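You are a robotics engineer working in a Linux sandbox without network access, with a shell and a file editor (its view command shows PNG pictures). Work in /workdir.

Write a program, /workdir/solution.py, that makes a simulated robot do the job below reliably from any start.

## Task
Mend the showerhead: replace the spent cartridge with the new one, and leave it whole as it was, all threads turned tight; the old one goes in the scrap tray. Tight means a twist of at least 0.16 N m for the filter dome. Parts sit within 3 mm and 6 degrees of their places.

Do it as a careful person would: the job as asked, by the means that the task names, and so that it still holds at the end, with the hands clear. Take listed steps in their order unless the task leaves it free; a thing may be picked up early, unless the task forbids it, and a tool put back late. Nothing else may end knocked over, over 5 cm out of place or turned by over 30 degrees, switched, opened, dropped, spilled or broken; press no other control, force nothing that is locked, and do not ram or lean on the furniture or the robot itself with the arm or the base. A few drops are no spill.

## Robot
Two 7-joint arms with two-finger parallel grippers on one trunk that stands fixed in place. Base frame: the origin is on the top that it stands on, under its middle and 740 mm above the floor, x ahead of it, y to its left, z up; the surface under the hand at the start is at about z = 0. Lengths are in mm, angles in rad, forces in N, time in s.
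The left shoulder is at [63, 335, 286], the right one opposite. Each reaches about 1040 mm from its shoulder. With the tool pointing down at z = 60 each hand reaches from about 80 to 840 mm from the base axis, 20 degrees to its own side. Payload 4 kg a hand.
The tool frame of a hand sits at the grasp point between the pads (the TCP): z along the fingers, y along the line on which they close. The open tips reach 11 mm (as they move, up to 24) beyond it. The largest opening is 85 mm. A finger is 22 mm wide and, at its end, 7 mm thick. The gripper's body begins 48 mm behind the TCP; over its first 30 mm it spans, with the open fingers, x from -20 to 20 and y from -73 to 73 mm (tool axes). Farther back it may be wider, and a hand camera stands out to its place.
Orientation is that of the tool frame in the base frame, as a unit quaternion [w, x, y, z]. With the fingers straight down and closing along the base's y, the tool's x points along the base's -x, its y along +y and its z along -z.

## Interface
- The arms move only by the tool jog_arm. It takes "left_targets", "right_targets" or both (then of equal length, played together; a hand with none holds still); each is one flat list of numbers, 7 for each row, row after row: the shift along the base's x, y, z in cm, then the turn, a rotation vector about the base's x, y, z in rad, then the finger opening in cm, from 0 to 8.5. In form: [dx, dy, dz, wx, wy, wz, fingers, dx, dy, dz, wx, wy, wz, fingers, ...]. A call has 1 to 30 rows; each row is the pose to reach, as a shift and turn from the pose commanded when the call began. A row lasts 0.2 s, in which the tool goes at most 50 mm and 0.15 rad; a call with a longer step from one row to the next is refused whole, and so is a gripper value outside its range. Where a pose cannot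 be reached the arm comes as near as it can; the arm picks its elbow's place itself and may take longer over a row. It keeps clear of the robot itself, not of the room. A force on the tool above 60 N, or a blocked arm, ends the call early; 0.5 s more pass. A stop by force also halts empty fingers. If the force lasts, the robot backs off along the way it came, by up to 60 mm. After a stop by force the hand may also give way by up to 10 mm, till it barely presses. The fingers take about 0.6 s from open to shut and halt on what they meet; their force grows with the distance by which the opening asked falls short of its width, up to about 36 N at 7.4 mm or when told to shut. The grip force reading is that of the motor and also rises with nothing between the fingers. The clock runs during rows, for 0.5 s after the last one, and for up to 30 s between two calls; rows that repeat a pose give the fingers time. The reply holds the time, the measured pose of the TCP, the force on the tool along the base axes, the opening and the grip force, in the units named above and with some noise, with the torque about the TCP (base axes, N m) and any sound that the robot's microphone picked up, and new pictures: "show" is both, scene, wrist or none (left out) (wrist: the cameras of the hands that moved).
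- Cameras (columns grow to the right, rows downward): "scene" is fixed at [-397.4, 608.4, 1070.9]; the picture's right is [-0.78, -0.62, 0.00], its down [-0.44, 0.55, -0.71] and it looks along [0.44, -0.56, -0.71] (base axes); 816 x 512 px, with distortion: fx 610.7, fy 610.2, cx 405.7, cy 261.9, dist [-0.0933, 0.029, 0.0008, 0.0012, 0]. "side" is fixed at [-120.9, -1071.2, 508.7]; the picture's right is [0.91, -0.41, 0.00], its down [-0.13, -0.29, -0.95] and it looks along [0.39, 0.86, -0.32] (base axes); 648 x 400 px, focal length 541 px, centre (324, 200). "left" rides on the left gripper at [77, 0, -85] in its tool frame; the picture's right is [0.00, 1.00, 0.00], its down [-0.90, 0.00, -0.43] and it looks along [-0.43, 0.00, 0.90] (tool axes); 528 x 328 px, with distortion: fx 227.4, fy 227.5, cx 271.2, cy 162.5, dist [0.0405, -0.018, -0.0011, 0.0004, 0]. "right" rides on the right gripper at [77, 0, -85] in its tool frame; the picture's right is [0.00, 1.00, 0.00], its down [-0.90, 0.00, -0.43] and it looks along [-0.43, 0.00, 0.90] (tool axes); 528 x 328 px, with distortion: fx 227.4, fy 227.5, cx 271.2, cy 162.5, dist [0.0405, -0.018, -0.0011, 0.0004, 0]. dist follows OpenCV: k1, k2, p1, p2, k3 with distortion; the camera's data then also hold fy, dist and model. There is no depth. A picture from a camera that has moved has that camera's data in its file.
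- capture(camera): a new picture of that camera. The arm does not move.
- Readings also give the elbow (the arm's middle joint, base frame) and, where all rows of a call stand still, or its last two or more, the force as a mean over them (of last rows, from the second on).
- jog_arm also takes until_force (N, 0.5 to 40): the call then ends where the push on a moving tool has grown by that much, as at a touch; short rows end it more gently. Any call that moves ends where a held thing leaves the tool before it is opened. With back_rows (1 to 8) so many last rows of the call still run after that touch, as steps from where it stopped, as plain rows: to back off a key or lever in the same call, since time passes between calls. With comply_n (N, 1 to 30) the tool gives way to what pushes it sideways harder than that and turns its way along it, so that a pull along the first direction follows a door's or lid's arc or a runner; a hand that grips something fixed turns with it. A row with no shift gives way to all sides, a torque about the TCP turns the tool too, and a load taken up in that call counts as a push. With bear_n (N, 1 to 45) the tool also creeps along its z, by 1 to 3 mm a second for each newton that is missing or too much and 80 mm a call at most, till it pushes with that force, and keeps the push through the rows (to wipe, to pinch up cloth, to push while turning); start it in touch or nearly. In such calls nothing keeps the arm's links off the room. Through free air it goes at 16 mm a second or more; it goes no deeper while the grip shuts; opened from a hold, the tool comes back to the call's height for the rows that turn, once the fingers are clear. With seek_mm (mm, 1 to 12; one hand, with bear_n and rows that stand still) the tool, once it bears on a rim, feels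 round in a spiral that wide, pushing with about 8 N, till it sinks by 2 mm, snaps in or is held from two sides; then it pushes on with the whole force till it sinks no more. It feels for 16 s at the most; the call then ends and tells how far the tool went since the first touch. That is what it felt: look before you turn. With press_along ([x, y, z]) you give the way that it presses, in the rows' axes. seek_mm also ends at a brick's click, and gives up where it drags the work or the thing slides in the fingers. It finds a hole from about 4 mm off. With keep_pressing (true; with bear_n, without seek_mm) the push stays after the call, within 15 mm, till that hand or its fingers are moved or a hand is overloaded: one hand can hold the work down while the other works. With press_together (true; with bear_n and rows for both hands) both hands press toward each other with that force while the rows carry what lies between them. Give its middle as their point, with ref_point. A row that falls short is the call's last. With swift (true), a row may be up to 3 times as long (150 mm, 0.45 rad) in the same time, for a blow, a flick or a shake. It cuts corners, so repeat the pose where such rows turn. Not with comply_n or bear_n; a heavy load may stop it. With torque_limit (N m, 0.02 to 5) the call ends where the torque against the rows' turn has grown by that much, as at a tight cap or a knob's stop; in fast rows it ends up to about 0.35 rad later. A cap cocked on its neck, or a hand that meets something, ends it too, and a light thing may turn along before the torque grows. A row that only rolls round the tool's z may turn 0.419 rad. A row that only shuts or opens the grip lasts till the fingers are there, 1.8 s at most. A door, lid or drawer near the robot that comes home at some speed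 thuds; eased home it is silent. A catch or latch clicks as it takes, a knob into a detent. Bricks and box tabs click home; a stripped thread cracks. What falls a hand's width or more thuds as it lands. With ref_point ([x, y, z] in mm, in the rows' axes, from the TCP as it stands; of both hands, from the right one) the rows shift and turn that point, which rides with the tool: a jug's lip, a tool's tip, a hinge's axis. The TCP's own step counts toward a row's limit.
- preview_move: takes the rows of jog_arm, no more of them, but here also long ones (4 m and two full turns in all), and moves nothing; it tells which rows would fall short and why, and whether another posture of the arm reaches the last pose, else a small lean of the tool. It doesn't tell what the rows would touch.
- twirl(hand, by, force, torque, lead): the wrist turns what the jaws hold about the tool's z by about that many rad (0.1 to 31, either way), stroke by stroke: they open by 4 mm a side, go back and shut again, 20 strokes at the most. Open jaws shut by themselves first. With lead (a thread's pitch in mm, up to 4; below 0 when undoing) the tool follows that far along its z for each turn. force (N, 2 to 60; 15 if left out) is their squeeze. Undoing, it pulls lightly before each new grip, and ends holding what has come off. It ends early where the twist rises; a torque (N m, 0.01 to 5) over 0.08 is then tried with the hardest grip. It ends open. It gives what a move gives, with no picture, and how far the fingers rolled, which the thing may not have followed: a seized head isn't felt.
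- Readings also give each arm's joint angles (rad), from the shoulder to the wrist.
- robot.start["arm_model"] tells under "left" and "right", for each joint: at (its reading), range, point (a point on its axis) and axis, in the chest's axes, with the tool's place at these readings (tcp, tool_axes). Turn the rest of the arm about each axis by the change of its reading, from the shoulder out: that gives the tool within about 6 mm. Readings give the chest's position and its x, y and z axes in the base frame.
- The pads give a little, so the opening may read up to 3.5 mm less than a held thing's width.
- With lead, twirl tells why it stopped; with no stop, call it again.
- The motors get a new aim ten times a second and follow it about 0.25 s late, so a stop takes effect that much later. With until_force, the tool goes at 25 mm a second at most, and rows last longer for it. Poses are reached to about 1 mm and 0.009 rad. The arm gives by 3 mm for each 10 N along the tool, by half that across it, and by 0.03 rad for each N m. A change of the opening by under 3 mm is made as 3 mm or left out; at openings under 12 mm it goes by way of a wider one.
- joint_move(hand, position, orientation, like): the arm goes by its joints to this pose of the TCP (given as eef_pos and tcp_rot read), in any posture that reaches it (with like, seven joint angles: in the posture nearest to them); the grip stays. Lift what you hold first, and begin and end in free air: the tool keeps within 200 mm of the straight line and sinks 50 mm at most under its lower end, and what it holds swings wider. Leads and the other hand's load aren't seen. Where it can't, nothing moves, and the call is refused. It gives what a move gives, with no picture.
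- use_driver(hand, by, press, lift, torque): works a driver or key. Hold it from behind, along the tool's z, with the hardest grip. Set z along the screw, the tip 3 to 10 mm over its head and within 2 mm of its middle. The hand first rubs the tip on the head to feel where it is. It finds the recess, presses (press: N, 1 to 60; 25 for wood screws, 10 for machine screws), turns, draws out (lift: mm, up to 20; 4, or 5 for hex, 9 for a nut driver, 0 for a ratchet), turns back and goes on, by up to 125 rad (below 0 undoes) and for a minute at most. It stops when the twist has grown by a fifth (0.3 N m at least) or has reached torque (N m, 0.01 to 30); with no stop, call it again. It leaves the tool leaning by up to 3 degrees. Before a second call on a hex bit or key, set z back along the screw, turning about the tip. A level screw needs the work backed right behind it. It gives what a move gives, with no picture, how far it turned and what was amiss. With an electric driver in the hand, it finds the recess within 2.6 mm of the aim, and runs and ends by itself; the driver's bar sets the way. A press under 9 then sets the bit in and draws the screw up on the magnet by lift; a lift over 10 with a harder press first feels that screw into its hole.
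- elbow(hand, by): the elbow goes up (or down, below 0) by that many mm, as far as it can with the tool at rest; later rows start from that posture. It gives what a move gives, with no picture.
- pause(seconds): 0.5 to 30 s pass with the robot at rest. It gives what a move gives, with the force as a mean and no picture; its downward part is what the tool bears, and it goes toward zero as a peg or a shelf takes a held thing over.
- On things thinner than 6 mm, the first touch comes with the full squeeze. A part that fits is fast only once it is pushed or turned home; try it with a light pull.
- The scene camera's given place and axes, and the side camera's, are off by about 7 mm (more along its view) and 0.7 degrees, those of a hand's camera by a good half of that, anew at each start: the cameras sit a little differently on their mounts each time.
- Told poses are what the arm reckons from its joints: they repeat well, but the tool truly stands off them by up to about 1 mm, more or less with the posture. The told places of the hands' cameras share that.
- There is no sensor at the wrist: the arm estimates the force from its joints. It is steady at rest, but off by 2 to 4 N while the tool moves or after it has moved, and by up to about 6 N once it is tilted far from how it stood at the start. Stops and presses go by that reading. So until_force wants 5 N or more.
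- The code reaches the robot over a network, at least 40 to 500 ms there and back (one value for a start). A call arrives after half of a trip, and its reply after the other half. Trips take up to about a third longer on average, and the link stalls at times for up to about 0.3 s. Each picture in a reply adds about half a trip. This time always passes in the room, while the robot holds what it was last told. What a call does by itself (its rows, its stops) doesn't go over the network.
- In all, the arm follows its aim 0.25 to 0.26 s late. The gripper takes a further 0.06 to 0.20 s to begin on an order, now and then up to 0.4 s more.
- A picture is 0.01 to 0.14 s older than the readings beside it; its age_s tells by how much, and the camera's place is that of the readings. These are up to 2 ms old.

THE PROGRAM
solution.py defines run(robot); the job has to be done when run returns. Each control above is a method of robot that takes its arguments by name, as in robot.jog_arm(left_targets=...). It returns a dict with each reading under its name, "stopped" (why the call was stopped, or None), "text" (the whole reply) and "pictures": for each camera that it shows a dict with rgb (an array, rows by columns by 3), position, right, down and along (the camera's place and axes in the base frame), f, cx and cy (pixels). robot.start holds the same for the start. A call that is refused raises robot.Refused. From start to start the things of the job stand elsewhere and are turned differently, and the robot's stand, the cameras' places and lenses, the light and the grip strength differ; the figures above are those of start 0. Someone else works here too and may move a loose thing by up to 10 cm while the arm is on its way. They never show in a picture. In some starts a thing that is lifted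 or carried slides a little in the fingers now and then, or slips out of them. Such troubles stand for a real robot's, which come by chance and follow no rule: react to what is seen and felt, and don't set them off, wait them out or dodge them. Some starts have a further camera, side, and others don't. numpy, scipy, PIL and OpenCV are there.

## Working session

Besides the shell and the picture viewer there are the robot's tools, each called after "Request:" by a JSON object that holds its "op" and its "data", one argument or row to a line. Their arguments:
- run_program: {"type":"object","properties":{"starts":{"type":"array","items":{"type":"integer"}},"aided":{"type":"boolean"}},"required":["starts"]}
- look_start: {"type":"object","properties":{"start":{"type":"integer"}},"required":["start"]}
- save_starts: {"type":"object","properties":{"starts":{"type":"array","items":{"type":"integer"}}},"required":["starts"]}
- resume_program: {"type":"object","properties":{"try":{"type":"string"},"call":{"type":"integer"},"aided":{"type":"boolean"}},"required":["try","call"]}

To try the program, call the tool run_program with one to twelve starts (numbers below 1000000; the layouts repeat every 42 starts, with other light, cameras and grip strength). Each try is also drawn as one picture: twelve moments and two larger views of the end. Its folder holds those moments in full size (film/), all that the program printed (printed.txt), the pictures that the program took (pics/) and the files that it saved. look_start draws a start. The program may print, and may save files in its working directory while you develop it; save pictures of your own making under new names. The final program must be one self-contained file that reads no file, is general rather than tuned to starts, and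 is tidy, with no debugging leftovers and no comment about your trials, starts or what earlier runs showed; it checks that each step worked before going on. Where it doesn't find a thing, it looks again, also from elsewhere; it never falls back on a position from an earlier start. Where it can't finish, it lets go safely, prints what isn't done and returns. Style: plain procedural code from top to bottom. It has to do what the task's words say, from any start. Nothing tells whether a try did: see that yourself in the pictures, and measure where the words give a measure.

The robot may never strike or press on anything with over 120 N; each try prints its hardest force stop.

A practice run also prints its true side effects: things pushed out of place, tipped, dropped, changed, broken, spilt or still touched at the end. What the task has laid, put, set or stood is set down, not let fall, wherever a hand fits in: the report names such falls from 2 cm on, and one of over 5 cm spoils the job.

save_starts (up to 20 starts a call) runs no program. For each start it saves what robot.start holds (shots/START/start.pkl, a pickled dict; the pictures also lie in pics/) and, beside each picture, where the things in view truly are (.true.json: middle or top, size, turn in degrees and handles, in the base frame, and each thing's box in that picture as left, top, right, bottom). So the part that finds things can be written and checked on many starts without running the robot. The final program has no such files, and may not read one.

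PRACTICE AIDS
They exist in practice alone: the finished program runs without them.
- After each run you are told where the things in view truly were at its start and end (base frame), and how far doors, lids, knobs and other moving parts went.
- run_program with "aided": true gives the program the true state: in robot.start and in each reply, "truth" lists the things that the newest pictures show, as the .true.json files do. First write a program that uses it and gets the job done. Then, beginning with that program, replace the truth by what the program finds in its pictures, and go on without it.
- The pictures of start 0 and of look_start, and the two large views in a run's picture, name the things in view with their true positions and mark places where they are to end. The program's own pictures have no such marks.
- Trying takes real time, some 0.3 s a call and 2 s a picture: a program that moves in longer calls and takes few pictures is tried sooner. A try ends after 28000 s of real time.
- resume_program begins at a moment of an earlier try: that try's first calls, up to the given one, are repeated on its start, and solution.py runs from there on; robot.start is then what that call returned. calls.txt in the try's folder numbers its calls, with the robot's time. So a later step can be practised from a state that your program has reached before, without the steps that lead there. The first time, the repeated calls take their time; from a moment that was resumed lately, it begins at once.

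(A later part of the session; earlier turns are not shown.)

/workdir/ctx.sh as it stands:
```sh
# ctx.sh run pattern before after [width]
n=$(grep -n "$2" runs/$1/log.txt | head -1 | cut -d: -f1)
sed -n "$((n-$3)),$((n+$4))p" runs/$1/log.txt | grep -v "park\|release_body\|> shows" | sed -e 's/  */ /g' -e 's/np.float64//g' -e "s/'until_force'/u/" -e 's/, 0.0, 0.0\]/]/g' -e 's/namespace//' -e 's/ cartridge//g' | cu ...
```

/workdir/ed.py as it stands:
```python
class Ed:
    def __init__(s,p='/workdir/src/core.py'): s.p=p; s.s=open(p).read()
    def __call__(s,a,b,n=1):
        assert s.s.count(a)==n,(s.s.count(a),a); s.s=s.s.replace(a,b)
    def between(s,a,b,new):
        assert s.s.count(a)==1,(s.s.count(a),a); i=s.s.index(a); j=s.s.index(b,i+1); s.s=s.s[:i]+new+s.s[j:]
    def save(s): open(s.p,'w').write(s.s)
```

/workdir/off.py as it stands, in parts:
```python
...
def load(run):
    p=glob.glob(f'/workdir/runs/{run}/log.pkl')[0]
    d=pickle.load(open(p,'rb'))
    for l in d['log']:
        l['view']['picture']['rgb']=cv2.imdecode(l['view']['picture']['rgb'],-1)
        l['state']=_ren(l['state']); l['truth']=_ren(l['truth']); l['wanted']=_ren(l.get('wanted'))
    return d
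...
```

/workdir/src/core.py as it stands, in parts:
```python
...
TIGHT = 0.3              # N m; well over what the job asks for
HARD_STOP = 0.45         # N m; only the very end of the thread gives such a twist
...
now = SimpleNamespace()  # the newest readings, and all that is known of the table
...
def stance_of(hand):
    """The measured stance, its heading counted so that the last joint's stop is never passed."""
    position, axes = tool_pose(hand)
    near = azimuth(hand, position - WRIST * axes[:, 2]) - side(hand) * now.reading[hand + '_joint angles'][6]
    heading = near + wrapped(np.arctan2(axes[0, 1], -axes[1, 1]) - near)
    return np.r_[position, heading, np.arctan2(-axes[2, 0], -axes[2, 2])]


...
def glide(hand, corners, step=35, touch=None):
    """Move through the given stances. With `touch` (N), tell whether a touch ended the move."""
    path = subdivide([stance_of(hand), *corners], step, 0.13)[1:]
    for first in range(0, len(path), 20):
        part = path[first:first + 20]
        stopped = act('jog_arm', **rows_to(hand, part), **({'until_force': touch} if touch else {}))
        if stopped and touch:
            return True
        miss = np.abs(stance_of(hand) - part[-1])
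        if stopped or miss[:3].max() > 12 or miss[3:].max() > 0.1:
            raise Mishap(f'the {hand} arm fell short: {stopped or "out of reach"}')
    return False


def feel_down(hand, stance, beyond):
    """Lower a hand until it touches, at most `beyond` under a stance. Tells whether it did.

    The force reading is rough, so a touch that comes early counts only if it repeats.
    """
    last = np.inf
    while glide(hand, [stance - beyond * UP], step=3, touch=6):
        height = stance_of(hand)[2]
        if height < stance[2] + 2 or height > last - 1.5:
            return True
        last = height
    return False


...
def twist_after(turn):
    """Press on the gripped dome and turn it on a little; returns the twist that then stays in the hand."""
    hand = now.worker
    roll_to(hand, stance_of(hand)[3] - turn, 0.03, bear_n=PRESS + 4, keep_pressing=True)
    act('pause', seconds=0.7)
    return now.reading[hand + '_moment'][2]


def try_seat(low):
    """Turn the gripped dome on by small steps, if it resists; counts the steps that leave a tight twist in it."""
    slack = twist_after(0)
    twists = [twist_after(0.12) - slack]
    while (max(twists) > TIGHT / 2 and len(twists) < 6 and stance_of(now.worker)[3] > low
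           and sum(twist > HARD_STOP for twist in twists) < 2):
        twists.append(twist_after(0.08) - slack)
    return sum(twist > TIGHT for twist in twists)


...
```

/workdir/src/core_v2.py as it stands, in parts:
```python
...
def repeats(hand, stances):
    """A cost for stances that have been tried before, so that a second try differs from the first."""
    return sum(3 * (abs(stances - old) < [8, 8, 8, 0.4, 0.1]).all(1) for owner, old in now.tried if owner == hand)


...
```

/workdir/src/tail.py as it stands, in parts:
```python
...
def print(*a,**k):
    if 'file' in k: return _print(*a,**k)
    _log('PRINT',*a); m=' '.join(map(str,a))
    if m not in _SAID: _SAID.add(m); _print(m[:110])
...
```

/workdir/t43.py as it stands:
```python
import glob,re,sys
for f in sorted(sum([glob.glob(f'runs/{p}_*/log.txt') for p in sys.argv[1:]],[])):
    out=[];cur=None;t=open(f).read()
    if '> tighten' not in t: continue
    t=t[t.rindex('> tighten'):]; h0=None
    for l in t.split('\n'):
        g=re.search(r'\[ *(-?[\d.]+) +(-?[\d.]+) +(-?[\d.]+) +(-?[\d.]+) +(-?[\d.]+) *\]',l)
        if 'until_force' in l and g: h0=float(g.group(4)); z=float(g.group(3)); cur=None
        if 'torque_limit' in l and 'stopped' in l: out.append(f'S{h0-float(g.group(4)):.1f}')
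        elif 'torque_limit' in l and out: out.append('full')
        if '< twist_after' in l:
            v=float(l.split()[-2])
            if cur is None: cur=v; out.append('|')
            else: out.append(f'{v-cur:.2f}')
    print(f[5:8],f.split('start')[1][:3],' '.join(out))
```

Request:
{"op": "run_program", "data": {
  "starts": [310,311,312,313,314,315,316,317,318,319,320,321],
  "aided": true
}}

```text
start 310: the program ran to its end; ended at 629 s after 389 calls; force stops 0; side effects: none; picture: runs/047_start310/film.png
truly, at the start (base frame, mm): showerhead body middle [222.0, -8.0, 31.0], turned -81.0 degrees; new cartridge middle [124.0, -254.0, 33.0], turned -18.0 degrees; filter dome middle [222.0, -8.0, 94.0], turned -81.0 degrees; shower scrap top [250.0, 210.0, 4.0], turned -97.0 degrees; leaflet middle [465.0, 87.0, 133.0], turned -97.0 degrees; scrap tray middle [250.0, 210.0, 15.0], turned -97.0 degrees
truly, at the end (base frame, mm): showerhead body middle [222.0, -8.0, 31.0], turned -97.0 degrees; new cartridge middle [222.0, -8.0, 61.0], turned -40.0 degrees; filter dome middle [222.0, -8.0, 94.0], turned 4.0 degrees; spent cartridge middle [253.0, 207.0, 37.0], turned 70.0 degrees; shower scrap top [250.0, 210.0, 4.0], turned -97.0 degrees
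The showerhead is mended.

start 311: the program ran to its end; ended at 563 s after 336 calls; force stops 0; side effects: none; picture: runs/047_start311/film.png
truly, at the start (base frame, mm): showerhead body middle [103.0, -148.0, 31.0], turned -146.0 degrees; new cartridge middle [248.0, -148.0, 33.0], turned 66.0 degrees; filter dome middle [103.0, -148.0, 94.0], turned -146.0 degrees; shower scrap top [231.0, 33.0, 4.0], turned -70.0 degrees; leaflet middle [446.0, -16.0, 133.0], turned -91.0 degrees; scrap tray middle [231.0, 33.0, 15.0], turned -70.0 degrees
truly, at the end (base frame, mm): showerhead body middle [105.0, -153.0, 31.0], turned -159.0 degrees; new cartridge middle [105.0, -153.0, 61.0], turned 54.0 degrees; filter dome middle [105.0, -153.0, 94.0], turned -73.0 degrees; spent cartridge middle [232.0, 38.0, 37.0], turned -94.0 degrees; shower scrap top [231.0, 33.0, 4.0], turned -70.0 degrees
The showerhead is mended.

start 312: the program ran to its end; ended at 660 s after 390 calls; force stops 0; side effects: none; picture: runs/047_start312/film.png
truly, at the start (base frame, mm): showerhead body middle [144.0, -50.0, 31.0], turned -61.0 degrees; new cartridge middle [100.0, -229.0, 33.0], turned 149.0 degrees; filter dome middle [144.0, -50.0, 94.0], turned -61.0 degrees; leaflet middle [452.0, -20.0, 133.0], turned -110.0 degrees
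truly, at the end (base frame, mm): showerhead body middle [140.0, -49.0, 31.0], turned -68.0 degrees; new cartridge middle [140.0, -50.0, 61.0], turned 21.0 degrees; filter dome middle [140.0, -49.0, 94.0], turned 2.0 degrees; spent cartridge middle [107.0, 121.0, 37.0], turned 91.0 degrees
The showerhead is mended.

start 313: the program ran to its end; ended at 660 s after 350 calls; force stops 0; side effects: none; picture: runs/047_start313/film.png
truly, at the start (base frame, mm): showerhead body middle [195.0, 330.0, 31.0], turned 55.0 degrees; new cartridge middle [32.0, 172.0, 33.0], turned -137.0 degrees; filter dome middle [195.0, 330.0, 94.0], turned 55.0 degrees; shower scrap top [196.0, 16.0, 4.0], turned 122.0 degrees; scrap tray middle [196.0, 16.0, 15.0], turned 122.0 degrees
truly, at the end (base frame, mm): showerhead body middle [195.0, 337.0, 31.0], turned 41.0 degrees; new cartridge middle [195.0, 337.0, 61.0], turned 148.0 degrees; filter dome middle [195.0, 337.0, 94.0], turned -160.0 degrees; spent cartridge middle [197.0, 15.0, 37.0], turned 116.0 degrees; shower scrap top [196.0, 16.0, 4.0], turned 122.0 degrees; leaflet middle [-168.0, 367.0, 133.0], turned 76.0 degrees
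The showerhead is mended.

start 314: the program ran to its end; ended at 658 s after 357 calls; force stops 0; side effects: none; picture: runs/047_start314/film.png
truly, at the start (base frame, mm): showerhead body middle [224.0, -44.0, 31.0], turned -127.0 degrees; new cartridge middle [235.0, -164.0, 33.0], turned -158.0 degrees; filter dome middle [224.0, -44.0, 94.0], turned -127.0 degrees; shower scrap top [110.0, 175.0, 4.0], turned -84.0 degrees; leaflet middle [430.0, -135.0, 133.0], turned -92.0 degrees; scrap tray middle [110.0, 175.0, 15.0], turned -84.0 degrees
truly, at the end (base frame, mm): showerhead body middle [226.0, -47.0, 31.0], turned -137.0 degrees; new cartridge middle [226.0, -47.0, 61.0], turned -169.0 degrees; filter dome middle [226.0, -47.0, 94.0], turned -6.0 degrees; spent cartridge middle [108.0, 176.0, 37.0], turned -117.0 degrees; shower scrap top [110.0, 175.0, 4.0], turned -84.0 degrees
The showerhead is mended.

start 315: the program ran to its end; ended at 562 s after 367 calls; force stops 0; side effects: none; picture: runs/047_start315/film.png
truly, at the start (base frame, mm): showerhead body middle [220.0, -243.0, 31.0], turned -63.0 degrees; new cartridge middle [99.0, -44.0, 33.0], turned -116.0 degrees; filter dome middle [220.0, -243.0, 94.0], turned -63.0 degrees; shower scrap top [210.0, 161.0, 4.0], turned -118.0 degrees; leaflet middle [458.0, 4.0, 133.0], turned -78.0 degrees
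truly, at the end (base frame, mm): showerhead body middle [223.0, -248.0, 31.0], turned -66.0 degrees; new cartridge middle [223.0, -248.0, 61.0], turned -139.0 degrees; filter dome middle [223.0, -248.0, 94.0], turned 63.0 degrees; spent cartridge middle [211.0, 160.0, 37.0], turned 58.0 degrees; shower scrap top [210.0, 161.0, 4.0], turned -118.0 degrees
the cap finds no seat
The showerhead is mended.

start 316: the program ran to its end; ended at 717 s after 355 calls; force stops 0; side effects: none; picture: runs/047_start316/film.png
truly, at the start (base frame, mm): showerhead body middle [204.0, -58.0, 31.0], turned -127.0 degrees; new cartridge middle [209.0, -267.0, 33.0], turned 1.0 degrees; filter dome middle [204.0, -58.0, 94.0], turned -127.0 degrees; shower scrap top [156.0, 143.0, 4.0], turned -83.0 degrees; leaflet middle [492.0, 7.0, 133.0], turned -84.0 degrees; scrap tray middle [156.0, 143.0, 15.0], turned -83.0 degrees
truly, at the end (base frame, mm): showerhead body middle [204.0, -63.0, 31.0], turned 75.0 degrees; new cartridge middle [203.0, -62.0, 61.0], turned 175.0 degrees; filter dome middle [204.0, -63.0, 94.0], turned -152.0 degrees; spent cartridge middle [159.0, 144.0, 37.0], turned 24.0 degrees; shower scrap top [156.0, 143.0, 4.0], turned -83.0 degrees
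The showerhead is mended.

start 317: the program ran to its end; ended at 772 s after 431 calls; force stops 0; side effects: none; picture: runs/047_start317/film.png
truly, at the start (base frame, mm): showerhead body middle [31.0, 171.0, 31.0], turned -114.0 degrees; new cartridge middle [107.0, -29.0, 33.0], turned 151.0 degrees; filter dome middle [31.0, 171.0, 94.0], turned -114.0 degrees; shower scrap top [183.0, 133.0, 4.0], turned -83.0 degrees; leaflet middle [430.0, 150.0, 133.0], turned -82.0 degrees; scrap tray middle [183.0, 133.0, 15.0], turned -83.0 degrees
truly, at the end (base frame, mm): showerhead body middle [29.0, 167.0, 31.0], turned -134.0 degrees; new cartridge middle [29.0, 167.0, 61.0], turned -153.0 degrees; filter dome middle [29.0, 167.0, 94.0], turned -64.0 degrees; spent cartridge middle [184.0, 133.0, 37.0], turned -121.0 degrees; shower scrap top [183.0, 133.0, 4.0], turned -83.0 degrees
The showerhead is mended.

start 318: the program ran to its end; ended at 596 s after 360 calls; force stops 0; side effects: none; picture: runs/047_start318/film.png
truly, at the start (base frame, mm): showerhead body middle [97.0, -172.0, 31.0], turned -69.0 degrees; new cartridge middle [245.0, -1.0, 33.0], turned 71.0 degrees; filter dome middle [97.0, -172.0, 94.0], turned -69.0 degrees; shower scrap top [74.0, 183.0, 4.0], turned -87.0 degrees; leaflet middle [440.0, -37.0, 133.0], turned -99.0 degrees
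truly, at the end (base frame, mm): showerhead body middle [102.0, -175.0, 31.0], turned -74.0 degrees; new cartridge middle [102.0, -175.0, 61.0], turned 127.0 degrees; filter dome middle [102.0, -175.0, 94.0], turned 59.0 degrees; spent cartridge middle [71.0, 184.0, 37.0], turned -54.0 degrees; shower scrap top [74.0, 183.0, 4.0], turned -87.0 degrees
The showerhead is mended.

start 319: the program ran to its end; ended at 720 s after 455 calls; force stops 0; side effects: none; picture: runs/047_start319/film.png
truly, at the start (base frame, mm): showerhead body middle [150.0, -98.0, 31.0], turned -58.0 degrees; new cartridge middle [54.0, -232.0, 33.0], turned -90.0 degrees; filter dome middle [150.0, -98.0, 94.0], turned -58.0 degrees; shower scrap top [273.0, 152.0, 4.0], turned -101.0 degrees; leaflet middle [385.0, -227.0, 133.0], turned -101.0 degrees
truly, at the end (base frame, mm): showerhead body middle [149.0, -99.0, 31.0], turned -67.0 degrees; new cartridge middle [149.0, -99.0, 61.0], turned 163.0 degrees; filter dome middle [149.0, -99.0, 94.0], turned -9.0 degrees; spent cartridge middle [273.0, 154.0, 37.0], turned -62.0 degrees; shower scrap top [273.0, 152.0, 4.0], turned -101.0 degrees
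the new cartridge slipped out of the fingers
The showerhead is mended.

start 320: the program ran to its end; ended at 552 s after 334 calls; force stops 0; side effects: none; picture: runs/047_start320/film.png
truly, at the start (base frame, mm): showerhead body middle [160.0, -47.0, 31.0], turned -16.0 degrees; new cartridge middle [230.0, -238.0, 33.0], turned 9.0 degrees; filter dome middle [160.0, -47.0, 94.0], turned -16.0 degrees; shower scrap top [253.0, 222.0, 4.0], turned -76.0 degrees; leaflet middle [502.0, 6.0, 133.0], turned -86.0 degrees; scrap tray middle [253.0, 222.0, 15.0], turned -76.0 degrees
truly, at the end (base frame, mm): showerhead body middle [162.0, -48.0, 31.0], turned -22.0 degrees; new cartridge middle [162.0, -48.0, 61.0], turned -28.0 degrees; filter dome middle [162.0, -48.0, 94.0], turned 81.0 degrees; spent cartridge middle [258.0, 221.0, 37.0], turned 166.0 degrees; shower scrap top [254.0, 222.0, 4.0], turned -76.0 degrees
The showerhead is mended.

start 321: the program ran to its end; ended at 548 s after 329 calls; force stops 0; side effects: none; picture: runs/047_start321/film.png
truly, at the start (base frame, mm): showerhead body middle [260.0, -78.0, 31.0], turned -133.0 degrees; new cartridge middle [223.0, -331.0, 33.0], turned -141.0 degrees; filter dome middle [260.0, -78.0, 94.0], turned -133.0 degrees; shower scrap top [144.0, 154.0, 4.0], turned -89.0 degrees; leaflet middle [477.0, -76.0, 133.0], turned -89.0 degrees
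truly, at the end (base frame, mm): showerhead body middle [262.0, -78.0, 31.0], turned -132.0 degrees; new cartridge middle [262.0, -78.0, 61.0], turned -155.0 degrees; filter dome middle [262.0, -78.0, 94.0], turned -32.0 degrees; spent cartridge middle [142.0, 153.0, 37.0], turned 77.0 degrees; shower scrap top [144.0, 154.0, 4.0], turned -89.0 degrees
The showerhead is mended.
```

```bash
cd /workdir; python3 t43.py 047; grep -c FLIP runs/047*/log.txt | tr '\n' ' '; cat > t48.py <<'E'
from off import *
d=load(sys.argv[1]); last=None
for i,l in enumerate(d['log']):
    t=l['truth']
    cur=tuple((n,t[n].get('turn',t[n].get('turned',t[n].get('yaw')))) for n in('body','dome') if n in t)
    if i==0: print(t.get('body'))
    if cur!=last: print(i,l['time'],cur)
    last=cur
E
python3 t48.py 047_start316; sh ctx.sh 047_start315 "cap finds no seat" 22 3
```

```text
047 310 | -0.12 S0.8 | 0.59 0.18 0.63
047 311 | 0.16 0.12 0.14 0.13 0.22 0.23 S0.9 | 0.57 0.46
047 312 | 0.03 S0.7 | 0.37 0.61 0.58
047 313 | 0.09 S0.5 | -0.05 S0.2 | 0.26 0.36 0.51 0.39 0.10 0.68
047 314 S1.4 full full S2.1 | 0.32 0.72 0.39 0.01 0.84
047 315 | 0.03 S0.6 | 0.20 0.54 0.64
047 316 S0.5 | 0.26 0.12 0.17 0.25 0.24 0.56 full | 0.69 0.67
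047 317 S1.2 | 0.11 S2.6 | 0.07 S0.2 | 0.78 0.65
047 318 S1.2 | 0.30 0.22 0.56 0.42 0.32 0.48
047 319 | 0.13 S0.7 | 0.32 0.43 0.57 0.22 0.13 0.49
047 320 S0.7 | 0.55 0.55
047 321 | 0.05 S0.5 | 0.53 0.64
runs/047_start310/log.txt:0 runs/047_start311/log.txt:0 runs/047_start312/log.txt:0 runs/047_start313/log.txt:0 runs/047_start314/log.txt:0 runs/047_start315/log.txt:0 runs/047_start316/log.txt:0 runs/047_start317/log.txt:0 runs/047_start318/log.txt:0 runs/047_start319/log.txt:0 runs/047_start320/log.txt:5 runs/047_start321/log.txt:0 {'name': 'showerhead body', 'centre': [204.0, -58.0, 31.0], 'size': [110.0, 110.0, 62.0], 'yaw': -127.0, 'tilt': 0, 'foot_top_z': [0.0, 62.0]}
0 5.8 (('body', -127.0), ('dome', -127.0))
11 228.0 (('body', -127.0), ('dome', 155.0))
27 344.4 (('body', -128.0), ('dome', 155.0))
33 425.5 (('body', -129.0), ('dome', 155.0))
42 490.8 (('body', -129.0), ('dome', -175.0))
46 704.8 (('body', 75.0), ('dome', -152.0))
[ 333.6] < plan_move (hand='left', grasp=array([237.56, -50.57, 25. , -1.57, 0. ]), rise=45, pitch=0, goal='body') 0.0s
[ 333.6] > take cap
[ 335.9] jog_ l 8 [237.9 -50. 70. -1.57 -0. ] w 63.2 F [-0.6, -0.7, 1.1] Mz -0.07 e 6 
[ 335.9] OBS#39 l cap cap[240.5, -50.6, 7.0] err[-0.5, 0.4] tilt0 lost stack ['new'] 0.4s
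[ 338.3] jog_ l 7 {u: 10} [240. -50.6 36.2 -1.57 0. ] w 63.2 F [-0.8, 1.5, 1.7] Mz 0.03 e 6 
[ 339.4] jog_ l 3 {u: 10} [240.6 -50.6 24.7 -1.58 -0. ] w 63.2 F [-0.2, -1.4, 0.7] Mz 0.06 e 5 
[ 339.4] OBS#40 l None cap[240.7, -51.1, 7.0] err[-0.3, -0.1] tilt0 lost stack ['new'] 0.1s
[ 341.1] jog_ l 3 [241. -50.5 24.9 -1.57 -0. ] w 40.8 F [0.2, -1.1, 0.8] Mz 0.0 e 5 
[ 342.2] jog_ l 2 [240.9 -50.7 47.8 -1.57 0. ] w 40.8 F [0.3, 0.3, -0.6] Mz -0.11 e 7 
[ 342.2] < take True 0.5s
[ 342.2] > insert
[ 344.4] jog_ l 8 [ 219.8 -244.8 140. -1.57 0. ] w 40.8 F [-0.4, 1.2, 1.3] Mz -0.04 e 4 
[ 344.4] OBS#41 l body body[220.4, -245.5, 31.0] err[-0.6, -0.5] tilt0 dome[36.9, -174.1, 41.5] err[-4.1, -3.1] tilt0 lost stack ['new'] 0.3s
[ 345.9] jog_ l 3 {u: 6} [ 221.3 -245.9 131.7 -1.57 -0. ] w 40.8 F [-1.3, -0.2, 1.8] Mz 0.02 e 3 
[ 347.1] jog_ l 3 {u: 6} [ 220.2 -245.1 123.5 -1.57 -0. ] w 40.8 F [-0.2, -0.3, 1.5] Mz 0.06 e 4 
[ 349.3] jog_ l 8 {u: 6} [ 220.7 -245.8 105.8 -1.57 -0. ] w 40.8 F [-1.0, 2.3, 4.9] Mz 0.13 e 4 
[ 349.3] PRINT the cap finds no seat
[ 349.3] > recover
[ 350.3] jog_ l 2 [ 220. -245.8 137.9 -1.57 -0.01] w 40.8 F [-0.5, -0.8, -0.1] Mz 0.01 e 5 
[ 350.3] > set_down table
```

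```bash
cd /workdir && n=$(grep -n "> tighten" runs/047_start316/log.txt | tail -1 | cut -d: -f1); tail -n +$n runs/047_start316/log.txt | grep "until_force': 6\|torque_limit\|paus" | sed -e 's/  */ /g' -e "s/'until_force'/u/" -e "s/'torque_limit'/tl/" -e "s/'bear_n'/b/" | cut -c1-150; grep -B3 -A2 FLIP runs/047_start320/log.txt | sed -e 's/  */ /g' | cut -c1-150
```

```text
[ 520.8] jog_ l 8 {u: 6} [204.4 -58.3 91.7 0.29 0. ] w 76.2 F [-0.7, -0.2, 2.0] Mz 0.09 e -180 stopped in row 7 (left hand): the force on the tool cha
[ 522.2] jog_ l 4 {u: 6} [204.2 -58.2 91.6 0.28 0. ] w 76.2 F [0.0, -1.5, 1.4] Mz 0.06 e -179 stopped in row 3 (left hand): the force on the tool chan
[ 532.3] jog_ l 26 {b: 16, tl: 0.45} [204.5 -59.1 90.7 -2.72 0. ] w 54.8 F [-2.9, 2.7, 17.4] Mz -0.01 e -14 
[ 542.1] jog_ l 8 {u: 6} [204.4 -58.8 90.9 0.28 0. ] w 75.8 F [-1.6, -1.0, 1.7] Mz 0.06 e -182 stopped in row 7 (left hand): the force on the tool cha
[ 543.6] jog_ l 3 {u: 6} [204.7 -58.9 90.9 0.28 -0. ] w 75.8 F [-0.2, -2.1, 1.1] Mz 0.12 e -181 stopped in row 3 (left hand): the force on the tool ch
[ 553.6] jog_ l 26 {b: 16, tl: 0.45} [204.8 -59.3 89.6 -2.71 -0. ] w 55.9 F [0.3, -0.1, 14.1] Mz 0.15 e -16 
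[ 562.9] jog_ l 8 {u: 6} [204.5 -59. 89.8 0.28 -0. ] w 75.8 F [-0.4, -1.4, 3.3] Mz 0.26 e -178 stopped in row 8 (left hand): the force on the tool cha
[ 564.3] jog_ l 3 {u: 6} [204.7 -59.4 89.8 0.28 -0. ] w 75.8 F [0.1, -0.9, 2.9] Mz 0.16 e -178 stopped in row 3 (left hand): the force on the tool cha
[ 574.4] jog_ l 25 {b: 16, tl: 0.45} [204.3 -59.7 88.7 -2.71 -0. ] w 55.5 F [-4.4, 0.4, 16.1] Mz 0.08 e -14 
[ 583.7] jog_ l 7 {u: 6} [204.7 -59.7 88.8 0.28 -0. ] w 75.8 F [0.3, -0.3, 1.6] Mz 0.05 e -186 stopped in row 7 (left hand): the force on the tool cha
[ 594.8] jog_ l 25 {b: 16, tl: 0.45} [204.8 -59.6 87.8 -2.71 -0. ] w 54.4 F [-1.4, 2.7, 15.4] Mz 0.03 e -21 
[ 604.1] jog_ l 7 {u: 6} [204.2 -59.4 88. 0.28 -0. ] w 75.8 F [-0.6, -0.8, 1.0] Mz 0.11 e -183 stopped in row 7 (left hand): the force on the tool cha
[ 616.0] jog_ l 26 {b: 16, tl: 0.3} [205. -59.6 86.8 -2.71 -0. ] w 55.5 F [-1.1, 3.7, 16.1] Mz 0.12 e -17 
[ 625.2] jog_ l 7 {u: 6} [205. -59.3 87.3 0.28 0. ] w 75.8 F [0.3, -0.9, 3.1] Mz 0.0 e -181 stopped in row 7 (left hand): the force on the tool change
[ 631.0] jog_ l 26 {b: 16, tl: 0.3} [205.1 -59.3 87.1 -0.17 -0. ] w 55.9 F [-1.2, 0.9, 1.8] Mz -0.05 e -153 stopped in row 6 (left hand): the torque g
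[ 640.6] jog_ l 9 {u: 6} [204.7 -59.6 86.8 0.28 0. ] w 76.2 F [0.9, -0.4, 3.1] Mz 0.23 e -87 stopped in row 9 (left hand): the force on the tool chang
[ 647.2] paus l 0 {'seconds': 0.7} [204.8 -59.6 86.7 0.28 0. ] w 55.5 F [-1.2, 2.5, 19.7] Mz 0.15 e -86 
[ 650.8] paus l 0 {'seconds': 0.7} [204.8 -59.7 86.6 0.17 0. ] w 55.5 F [-2.2, 2.5, 20.4] Mz 0.41 e -81 
[ 654.0] paus l 0 {'seconds': 0.7} [204.9 -59.9 86.6 0.09 0. ] w 55.5 F [-1.4, 2.3, 20.0] Mz 0.27 e -77 
[ 657.2] paus l 0 {'seconds': 0.7} [204.9 -60. 86.5 0.02 0. ] w 55.5 F [-3.3, 3.6, 20.5] Mz 0.32 e -73 
[ 660.2] paus l 0 {'seconds': 0.7} [205.6 -60.4 86.7 -0.06 -0. ] w 55.1 F [-3.3, 0.6, 20.0] Mz 0.4 e -70 
[ 663.3] paus l 0 {'seconds': 0.7} [205.7 -60.5 86.7 -0.14 -0. ] w 54.8 F [-1.1, 2.0, 19.5] Mz 0.39 e -66 
[ 666.5] paus l 0 {'seconds': 0.7} [205.8 -60.9 86.7 -0.22 -0. ] w 54.4 F [0.8, 1.4, 20.7] Mz 0.71 e -61 
[ 671.6] jog_ l 21 {b: 16, tl: 0.3} [202.5 -61. 86.4 -2.73 -0. ] w 54.8 F [-5.7, -1.7, 15.8] Mz 0.44 e 61 
[ 682.5] jog_ l 6 {u: 6} [203.3 -60.8 87. 0.28 0. ] w 77.0 F [-1.5, 0.5, 1.5] Mz 0.03 e -179 stopped in row 6 (left hand): the force on the tool chang
[ 689.0] paus l 0 {'seconds': 0.7} [203.3 -60.5 87. 0.28 0. ] w 55.5 F [-4.0, 4.6, 19.7] Mz 0.03 e -178 
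[ 692.7] paus l 0 {'seconds': 0.7} [204.3 -61.8 86.7 0.19 -0. ] w 55.5 F [-4.2, 2.1, 21.4] Mz 0.72 e -173 
[ 695.8] paus l 0 {'seconds': 0.7} [204.2 -62. 86.7 0.1 -0. ] w 55.5 F [-2.6, 0.3, 20.5] Mz 0.7 e -168 
[ 708.1] paus l 0 {'seconds': 1.5} [157.7 149.6 209.7 -0.52 0. ] w 84.7 F [-1.2, -4.0, -0.2] Mz 0.18 e 28 
[ 239.0] < park True 0.0s
[ 239.0] < plan_brace namespace(cost=np.float64(15.536734528894753), hand='right', stance=array([164.8 , -54.86, 50.96, -1.05, 0.95]), rise=np.float64
[ 245.1] jog_ r 19 [164.7 -54.9 127. -1.04 0.95] w 78.3 F [0.6, 1.1, -0.7] Mz 0.26 e -158 
[ 248.3] jog_ r 13 {'until_force': 10} [165.1 -54.9 62.5 -1.05 0.95] w 78.3 F [0.5, 2.0, -0.8] Mz 0.26 e -266 FLIP 
[ 249.5] jog_ r 3 {'until_force': 10} [165. -54.9 51.4 -1.05 0.95] w 78.3 F [0.2, 0.2, -0.5] Mz 0.14 e -275 FLIP 
[ 251.1] jog_ r 3 [164.6 -55.1 51.6 -1.05 0.95] w 54.0 F [-0.4, -0.2, 0.5] Mz 0.21 e -275 FLIP 
[ 251.1] < hold_body True 1.2s
[ 251.1] > plan_move spent cartridge tray
--
[ 289.2] OBS#29 l spent cartridge body[160.6, -47.6, 31.0, 0.0, 0.0] err[0.6, 0.4] tilt0 spent cartridge[258.6, 220.5, 37.0, 0.0, 0.0] err[0.6, -0.5] 
[ 289.2] < set_down None 1.7s
[ 289.2] > release_body
[ 291.3] jog_ r 3 [164. -55.3 51.3 -1.05 0.95] w 77.9 F [-0.3, 1.1, -0.8] Mz 0.2 e -274 FLIP 
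[ 291.3] > park left
[ 294.1] jog_ l 9 [313.7 412.1 297.6 0.06 0.08] w 84.8 F [-1.3, -0.5, -2.1] Mz -0.1 e 17 
[ 295.3] jog_ l 3 [332.4 428.5 360. 0.35 0. ] w 84.8 F [-0.5, -0.2, -1.7] Mz -0.01 e 35 
[ 295.3] < park True 0.2s
[ 300.5] elbo r 0 {'by': 300} [164.2 -55.3 51.2 -1.05 0.95] w 77.9 F [0.6, 0.6, -0.4] Mz 0.29 e -242 FLIP right hand out of reach, approached as far a
[ 302.0] jog_ r 4 [164.1 -55.2 169.9 -1.05 0.95] w 77.9 F [0.2, 0.2, -1.5] Mz 0.02 e -286 
[ 302.0] < release_body None 0.2s
```

```bash
cd /workdir && python3 - <<'E'
from ed import *
rep=Ed()
rep("""    while (max(twists) > TIGHT / 2 and len(twists) < 6 and stance_of(now.worker)[3] > low
           and sum(twist > HARD_STOP for twist in twists) < 2):
        twists.append(twist_after(0.08) - slack)
    return sum(twist > TIGHT for twist in twists)
""","""    while (twists[-3:].max() > TIGHT / 2 and (twists > TIGHT).sum() < 4 and (twists > HARD_STOP).sum() < 2
           and len(twists) < 12 and stance_of(now.worker)[3] > low):
        twists = np.r_[twists, twist_after(0.08) - slack]
    return (twists > TIGHT).sum()
""")
rep("""    twists = [twist_after(0.12) - slack]
""","""    twists = np.array([twist_after(0.12) - slack])
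""")
rep("""    The force reading is rough, so a touch that comes early counts only if it repeats.
""","""    The force reading is rough, so an early touch counts only if it repeats, and being held up counts too.
""")
rep("""        last = height
    return False
""","""        last = height
    return stance_of(hand)[2] > stance[2] - beyond + 2.5
""")
rep.save()
E
cat > unused.py <<'E'
import ast,re,collections
s=open('src/core.py').read(); t=ast.parse(s)
names=[n.name for n in t.body if isinstance(n,(ast.FunctionDef,ast.ClassDef))]+[x.id for n in t.body if isinstance(n,ast.Assign) for tt in n.targets for x in ast.walk(tt) if isinstance(x,ast.Name)]
use=collections.Counter(x.id for x in ast.walk(t) if isinstance(x,ast.Name) and isinstance(x.ctx,ast.Load))
print('unused top',[n for n in names if not use[n]])
for f in ast.walk(t):
    if isinstance(f,ast.FunctionDef):
        st={x.id for x in ast.walk(f) if isinstance(x,ast.Name) and isinstance(x.ctx,ast.Store)}|{a.arg for a in f.args.args}
        ld={x.id for x in ast.walk(f) if isinstance(x,ast.Name) and isinstance(x.ctx,ast.Load)}
        if st-ld-{'_'}: print(f.name,st-ld-{'_'})
print(collections.Counter(re.findall(r'now\.(\w+)',s)).most_common()[-10:])
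E
python3 unused.py; awk 'length>120' src/core.py; grep -h PRINT runs/0{29,30,31,32,34,39,40,47}_*/log.txt | sed 's/.*PRINT //' | sort | uniq -c | sort -rn | head -30
```

```text
unused top ['run']
[('hunches', 4), ('in_doubt', 4), ('tone', 3), ('visited', 3), ('to_wall', 3), ('refuted', 2), ('table', 2), ('open', 2), ('felt_for', 2), ('measured', 2)]
     93 The showerhead is mended.
      9 the fingers did not close on the body
      8 found no way to put the spent on the table
      6 the new cartridge slipped out of the fingers
      5 the cap slipped out of the fingers
      4 the spent cartridge slipped out of the fingers
      4 the new slipped out of the fingers
      4 the dome slipped out of the fingers
      3 the spent slipped out of the fingers
      3 the new cartridge is no longer between the fingers
      3 the hand met something on its way down to the spent
      2 the new is no longer between the fingers
      2 the left arm fell short: out of reach
      2 the fingers did not close on the dome
      1 there is no room to park the right arm
      1 the spent cartridge came down on something
      1 the hand met something on its way down to the spent cartridge
      1 the dome is not seen to sit in its seat
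      1 the cap is no longer between the fingers
      1 the cap finds no seat
      1 the cap does not go into its seat
      1 found no way to put the spent on the tray
      1 found no way to put the cap on the body
      1 Stopped: the hands have no room to work on the showerhead. Not done: put the spent cartridge in the scrap tray; put the new on the showerhead; press the new cartridge home; put the cap on the showerhead; put the dome on the showerhead; screw the dome tight
      1 Stopped: the hands have no room to work on the showerhead. Not done: put the spent cartridge in the scrap tray; put the new cartridge on the showerhead; press the new cartridge home; put the cap on the showerhead; put the dome on the showerhead; screw the dome tight
      1 Stopped: the dome does not come tight. Not done: screw the dome tight
```

```bash
cd /workdir && cp src/core.py src/core_v12.py && cp src/core.py solution.py && md5sum solution.py
```

```text
52bf1d4b12fbbe3e941f59ad61935a24  solution.py
```

Request:
{"op": "run_program", "data": {
  "starts": [322,323,324,325,326,327,328,329,330,331,332,333]
}}

```text
start 322: the program ran to its end; ended at 598 s after 372 calls; force stops 0; side effects: none; picture: runs/048_start322/film.png
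truly, at the start (base frame, mm): showerhead body middle [211.0, -147.0, 31.0], turned -139.0 degrees; new cartridge middle [213.0, -23.0, 33.0], turned -160.0 degrees; filter dome middle [211.0, -147.0, 94.0], turned -139.0 degrees; shower scrap top [93.0, 158.0, 4.0], turned -96.0 degrees; leaflet middle [451.0, 8.0, 133.0], turned -87.0 degrees
truly, at the end (base frame, mm): showerhead body middle [213.0, -150.0, 31.0], turned -147.0 degrees; new cartridge middle [213.0, -150.0, 61.0], turned 163.0 degrees; filter dome middle [213.0, -150.0, 94.0], turned -44.0 degrees; spent cartridge middle [93.0, 161.0, 37.0], turned -65.0 degrees; shower scrap top [93.0, 158.0, 4.0], turned -96.0 degrees
the cap slipped out of the fingers
The showerhead is mended.

start 323: the program ran to its end; ended at 651 s after 403 calls; force stops 0; side effects: none; picture: runs/048_start323/film.png
truly, at the start (base frame, mm): showerhead body middle [243.0, 49.0, 31.0], turned -142.0 degrees; new cartridge middle [50.0, -151.0, 33.0], turned 83.0 degrees; filter dome middle [243.0, 49.0, 94.0], turned -142.0 degrees; shower scrap top [219.0, 238.0, 4.0], turned -102.0 degrees; leaflet middle [504.0, -86.0, 133.0], turned -101.0 degrees; scrap tray middle [219.0, 238.0, 15.0], turned -102.0 degrees
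truly, at the end (base frame, mm): showerhead body middle [242.0, 50.0, 31.0], turned -150.0 degrees; new cartridge middle [242.0, 50.0, 61.0], turned 68.0 degrees; strainer cap middle [242.0, 49.0, 91.0], turned -131.0 degrees; filter dome middle [242.0, 50.0, 94.0], turned -92.0 degrees; spent cartridge middle [215.0, 208.0, 37.0], turned -85.0 degrees
the new cartridge slipped out of the fingers
the new cartridge is no longer between the fingers
The showerhead is mended.

start 324: the program ran to its end; ended at 551 s after 357 calls; force stops 0; side effects: none; picture: runs/048_start324/film.png
truly, at the start (base frame, mm): showerhead body middle [118.0, 156.0, 31.0], turned 84.0 degrees; new cartridge middle [174.0, 314.0, 33.0], turned 156.0 degrees; filter dome middle [118.0, 156.0, 94.0], turned 84.0 degrees; shower scrap top [169.0, -97.0, 4.0], turned 97.0 degrees; scrap tray middle [169.0, -97.0, 15.0], turned 97.0 degrees
truly, at the end (base frame, mm): showerhead body middle [117.0, 160.0, 31.0], turned 75.0 degrees; new cartridge middle [117.0, 160.0, 61.0], turned 151.0 degrees; filter dome middle [117.0, 160.0, 94.0], turned 130.0 degrees; spent cartridge middle [170.0, -102.0, 37.0], turned -11.0 degrees; shower scrap top [169.0, -97.0, 4.0], turned 97.0 degrees
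The showerhead is mended.

start 325: the program ran to its end; ended at 581 s after 357 calls; force stops 0; side effects: none; picture: runs/048_start325/film.png
truly, at the start (base frame, mm): showerhead body middle [129.0, -185.0, 31.0], turned -80.0 degrees; new cartridge middle [197.0, -394.0, 33.0], turned -46.0 degrees; filter dome middle [129.0, -185.0, 94.0], turned -80.0 degrees; shower scrap top [189.0, 70.0, 4.0], turned -118.0 degrees; leaflet middle [407.0, -299.0, 133.0], turned -85.0 degrees; scrap tray middle [189.0, 70.0, 15.0], turned -118.0 degrees
truly, at the end (base frame, mm): showerhead body middle [129.0, -191.0, 31.0], turned -86.0 degrees; new cartridge middle [129.0, -191.0, 61.0], turned 21.0 degrees; filter dome middle [129.0, -191.0, 94.0], turned 45.0 degrees; spent cartridge middle [189.0, 72.0, 37.0], turned -49.0 degrees; shower scrap top [189.0, 70.0, 4.0], turned -118.0 degrees
The showerhead is mended.

start 326: the program ran to its end; ended at 792 s after 434 calls; force stops 0; side effects: none; picture: runs/048_start326/film.png
truly, at the start (base frame, mm): showerhead body middle [54.0, 188.0, 31.0], turned 14.0 degrees; new cartridge middle [249.0, 327.0, 33.0], turned 64.0 degrees; filter dome middle [54.0, 188.0, 94.0], turned 14.0 degrees; shower scrap top [157.0, -76.0, 4.0], turned 63.0 degrees; scrap tray middle [157.0, -76.0, 15.0], turned 63.0 degrees
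truly, at the end (base frame, mm): showerhead body middle [55.0, 187.0, 31.0], turned 9.0 degrees; new cartridge middle [55.0, 187.0, 61.0], turned 73.0 degrees; filter dome middle [55.0, 187.0, 94.0], turned 48.0 degrees; spent cartridge middle [154.0, -77.0, 37.0], turned -90.0 degrees; shower scrap top [157.0, -76.0, 4.0], turned 63.0 degrees
The showerhead is mended.

start 327: the program ran to its end; ended at 672 s after 357 calls; force stops 0; side effects: none; picture: runs/048_start327/film.png
truly, at the start (base frame, mm): showerhead body middle [221.0, -170.0, 31.0], turned -162.0 degrees; new cartridge middle [191.0, -347.0, 33.0], turned 78.0 degrees; filter dome middle [221.0, -170.0, 94.0], turned -162.0 degrees; shower scrap top [149.0, 127.0, 4.0], turned -58.0 degrees; leaflet middle [473.0, -164.0, 133.0], turned -107.0 degrees
truly, at the end (base frame, mm): showerhead body middle [222.0, -173.0, 31.0], turned -176.0 degrees; new cartridge middle [222.0, -173.0, 61.0], turned 62.0 degrees; filter dome middle [222.0, -173.0, 94.0], turned -104.0 degrees; spent cartridge middle [161.0, 108.0, 37.0], turned 94.0 degrees; shower scrap top [149.0, 127.0, 4.0], turned -58.0 degrees
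The showerhead is mended.

start 328: the program ran to its end; ended at 608 s after 344 calls; force stops 0; side effects: none; picture: runs/048_start328/film.png
truly, at the start (base frame, mm): showerhead body middle [71.0, 143.0, 31.0], turned 47.0 degrees; new cartridge middle [170.0, 282.0, 33.0], turned 45.0 degrees; filter dome middle [71.0, 143.0, 94.0], turned 47.0 degrees; shower scrap top [90.0, -169.0, 4.0], turned 119.0 degrees
truly, at the end (base frame, mm): showerhead body middle [69.0, 146.0, 31.0], turned 39.0 degrees; new cartridge middle [69.0, 146.0, 61.0], turned 66.0 degrees; filter dome middle [69.0, 146.0, 94.0], turned 80.0 degrees; spent cartridge middle [93.0, -161.0, 25.0], turned -31.0 degrees; shower scrap top [90.0, -169.0, 4.0], turned 119.0 degrees
The showerhead is mended.

start 329: the program ran to its end; ended at 527 s after 323 calls; force stops 0; side effects: none; picture: runs/048_start329/film.png
truly, at the start (base frame, mm): showerhead body middle [183.0, -176.0, 31.0], turned -103.0 degrees; new cartridge middle [178.0, -337.0, 33.0], turned 79.0 degrees; filter dome middle [183.0, -176.0, 94.0], turned -103.0 degrees; shower scrap top [158.0, 51.0, 4.0], turned -50.0 degrees; leaflet middle [503.0, -142.0, 133.0], turned -101.0 degrees
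truly, at the end (base frame, mm): showerhead body middle [186.0, -182.0, 31.0], turned -118.0 degrees; new cartridge middle [186.0, -182.0, 61.0], turned 21.0 degrees; filter dome middle [186.0, -182.0, 94.0], turned -15.0 degrees; spent cartridge middle [158.0, 50.0, 37.0], turned 31.0 degrees; shower scrap top [158.0, 51.0, 4.0], turned -50.0 degrees
The showerhead is mended.

start 330: the program ran to its end; ended at 611 s after 350 calls; force stops 0; side effects: none; picture: runs/048_start330/film.png
truly, at the start (base frame, mm): showerhead body middle [174.0, -145.0, 31.0], turned -47.0 degrees; new cartridge middle [231.0, 5.0, 33.0], turned -165.0 degrees; filter dome middle [174.0, -145.0, 94.0], turned -47.0 degrees; shower scrap top [188.0, 141.0, 4.0], turned -85.0 degrees; leaflet middle [457.0, -19.0, 133.0], turned -89.0 degrees
truly, at the end (base frame, mm): showerhead body middle [177.0, -148.0, 31.0], turned -50.0 degrees; new cartridge middle [177.0, -148.0, 61.0], turned 147.0 degrees; filter dome middle [177.0, -148.0, 94.0], turned 52.0 degrees; spent cartridge middle [189.0, 143.0, 37.0], turned 97.0 degrees; shower scrap top [188.0, 141.0, 4.0], turned -85.0 degrees
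the cap is no longer between the fingers
The showerhead is mended.

start 331: the program ran to its end; ended at 672 s after 365 calls; force stops 0; side effects: none; picture: runs/048_start331/film.png
truly, at the start (base frame, mm): showerhead body middle [201.0, -183.0, 31.0], turned -148.0 degrees; new cartridge middle [210.0, -52.0, 33.0], turned -150.0 degrees; filter dome middle [201.0, -183.0, 94.0], turned -148.0 degrees; shower scrap top [110.0, 167.0, 4.0], turned -89.0 degrees; leaflet middle [399.0, -1.0, 133.0], turned -92.0 degrees
truly, at the end (base frame, mm): showerhead body middle [200.0, -184.0, 31.0], turned -153.0 degrees; new cartridge middle [200.0, -184.0, 61.0], turned -140.0 degrees; filter dome middle [200.0, -184.0, 94.0], turned -21.0 degrees; spent cartridge middle [110.0, 167.0, 37.0], turned 18.0 degrees; shower scrap top [110.0, 167.0, 4.0], turned -89.0 degrees
The showerhead is mended.

start 332: the program ran to its end; ended at 626 s after 351 calls; force stops 0; side effects: none; picture: runs/048_start332/film.png
truly, at the start (base frame, mm): showerhead body middle [153.0, -59.0, 31.0], turned -137.0 degrees; new cartridge middle [135.0, -249.0, 33.0], turned -172.0 degrees; filter dome middle [153.0, -59.0, 94.0], turned -137.0 degrees; shower scrap top [153.0, 158.0, 4.0], turned -109.0 degrees; leaflet middle [448.0, -22.0, 133.0], turned -80.0 degrees
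truly, at the end (base frame, mm): showerhead body middle [155.0, -61.0, 31.0], turned -145.0 degrees; new cartridge middle [155.0, -61.0, 61.0], turned 100.0 degrees; filter dome middle [155.0, -61.0, 94.0], turned -42.0 degrees; spent cartridge middle [161.0, 178.0, 37.0], turned -153.0 degrees; shower scrap top [153.0, 158.0, 4.0], turned -109.0 degrees
the new cartridge slipped out of the fingers
The showerhead is mended.

start 333: the program ran to its end; ended at 592 s after 359 calls; force stops 0; side effects: none; picture: runs/048_start333/film.png
truly, at the start (base frame, mm): showerhead body middle [289.0, 190.0, 31.0], turned -118.0 degrees; new cartridge middle [174.0, 136.0, 33.0], turned 137.0 degrees; filter dome middle [289.0, 190.0, 94.0], turned -118.0 degrees; shower scrap top [372.0, 458.0, 4.0], turned -170.0 degrees; leaflet middle [482.0, 76.0, 133.0], turned -134.0 degrees; scrap tray middle [372.0, 458.0, 15.0], turned -170.0 degrees
truly, at the end (base frame, mm): showerhead body middle [290.0, 193.0, 31.0], turned -159.0 degrees; new cartridge middle [290.0, 193.0, 61.0], turned 97.0 degrees; strainer cap middle [290.0, 193.0, 91.0], turned -113.0 degrees; filter dome middle [290.0, 193.0, 94.0], turned -86.0 degrees; spent cartridge middle [374.0, 457.0, 37.0], turned 78.0 degrees; shower scrap top [372.0, 458.0, 4.0], turned -170.0 degrees; leaflet middle [482.0, 76.0, 133.0], turned -134.0 degrees
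The showerhead is mended.
```

```bash
cd /workdir; cat > ends.py <<'E'
import sys,glob,cv2,numpy as np
ims=[]
for f in sorted(glob.glob(f'runs/{sys.argv[1]}_*/film.png')):
    im=cv2.imread(f)[600:,:640]; im=cv2.resize(im,(448,280),interpolation=cv2.INTER_AREA); cv2.putText(im,f.split('start')[1][:3],(5,20),0,.7,(255,255,255),2); ims.append(im)
ims+=[np.zeros_like(ims[0])]*(-len(ims)%3)
cv2.imwrite('v/ends.png',np.vstack([np.hstack(ims[i:i+3]) for i in range(0,len(ims),3)]))
E
python3 ends.py 048; awk '{print $1,$2,$4}' runs/048_start333/calls.txt | tail -62 | tr '\n' ';'
```

```text
298 486.6 jog_arm;299 488.7 jog_arm;300 490.3 jog_arm;301 496.1 jog_arm;302 498.0 jog_arm;303 499.0 jog_arm;304 500.2 elbow;305 503.4 jog_arm;306 505.4 jog_arm;307 507.6 jog_arm;308 509.2 jog_arm;309 514.8 jog_arm;310 516.8 jog_arm;311 517.8 jog_arm;312 519.6 elbow;313 522.8 jog_arm;314 524.9 jog_arm;315 526.5 jog_arm;316 528.1 jog_arm;317 529.0 jog_arm;318 530.3 pause;319 531.9 jog_arm;320 533.2 pause;321 534.9 jog_arm;322 536.3 jog_arm;323 537.3 jog_arm;324 539.7 elbow;325 540.7 jog_arm;326 543.2 jog_arm;327 544.8 jog_arm;328 546.4 jog_arm;329 547.2 jog_arm;330 548.5 pause;331 550.1 jog_arm;332 551.4 pause;333 555.1 jog_arm;334 556.5 jog_arm;335 557.5 jog_arm;336 558.7 elbow;337 560.0 jog_arm;338 562.5 jog_arm;339 564.1 jog_arm;340 565.7 jog_arm;341 566.5 jog_arm;342 567.8 pause;343 569.9 jog_arm;344 571.2 pause;345 572.4 jog_arm;346 573.7 pause;347 575.3 jog_arm;348 576.4 jog_arm;349 578.5 elbow;350 578.6 preview_move;351 581.7 jog_arm;352 581.8 capture;353 584.3 pause;354 585.5 jog_arm;355 585.6 preview_move;356 586.4 jog_arm;357 586.6 preview_move;358 589.5 jog_arm;359 591.5 jog_arm;
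```

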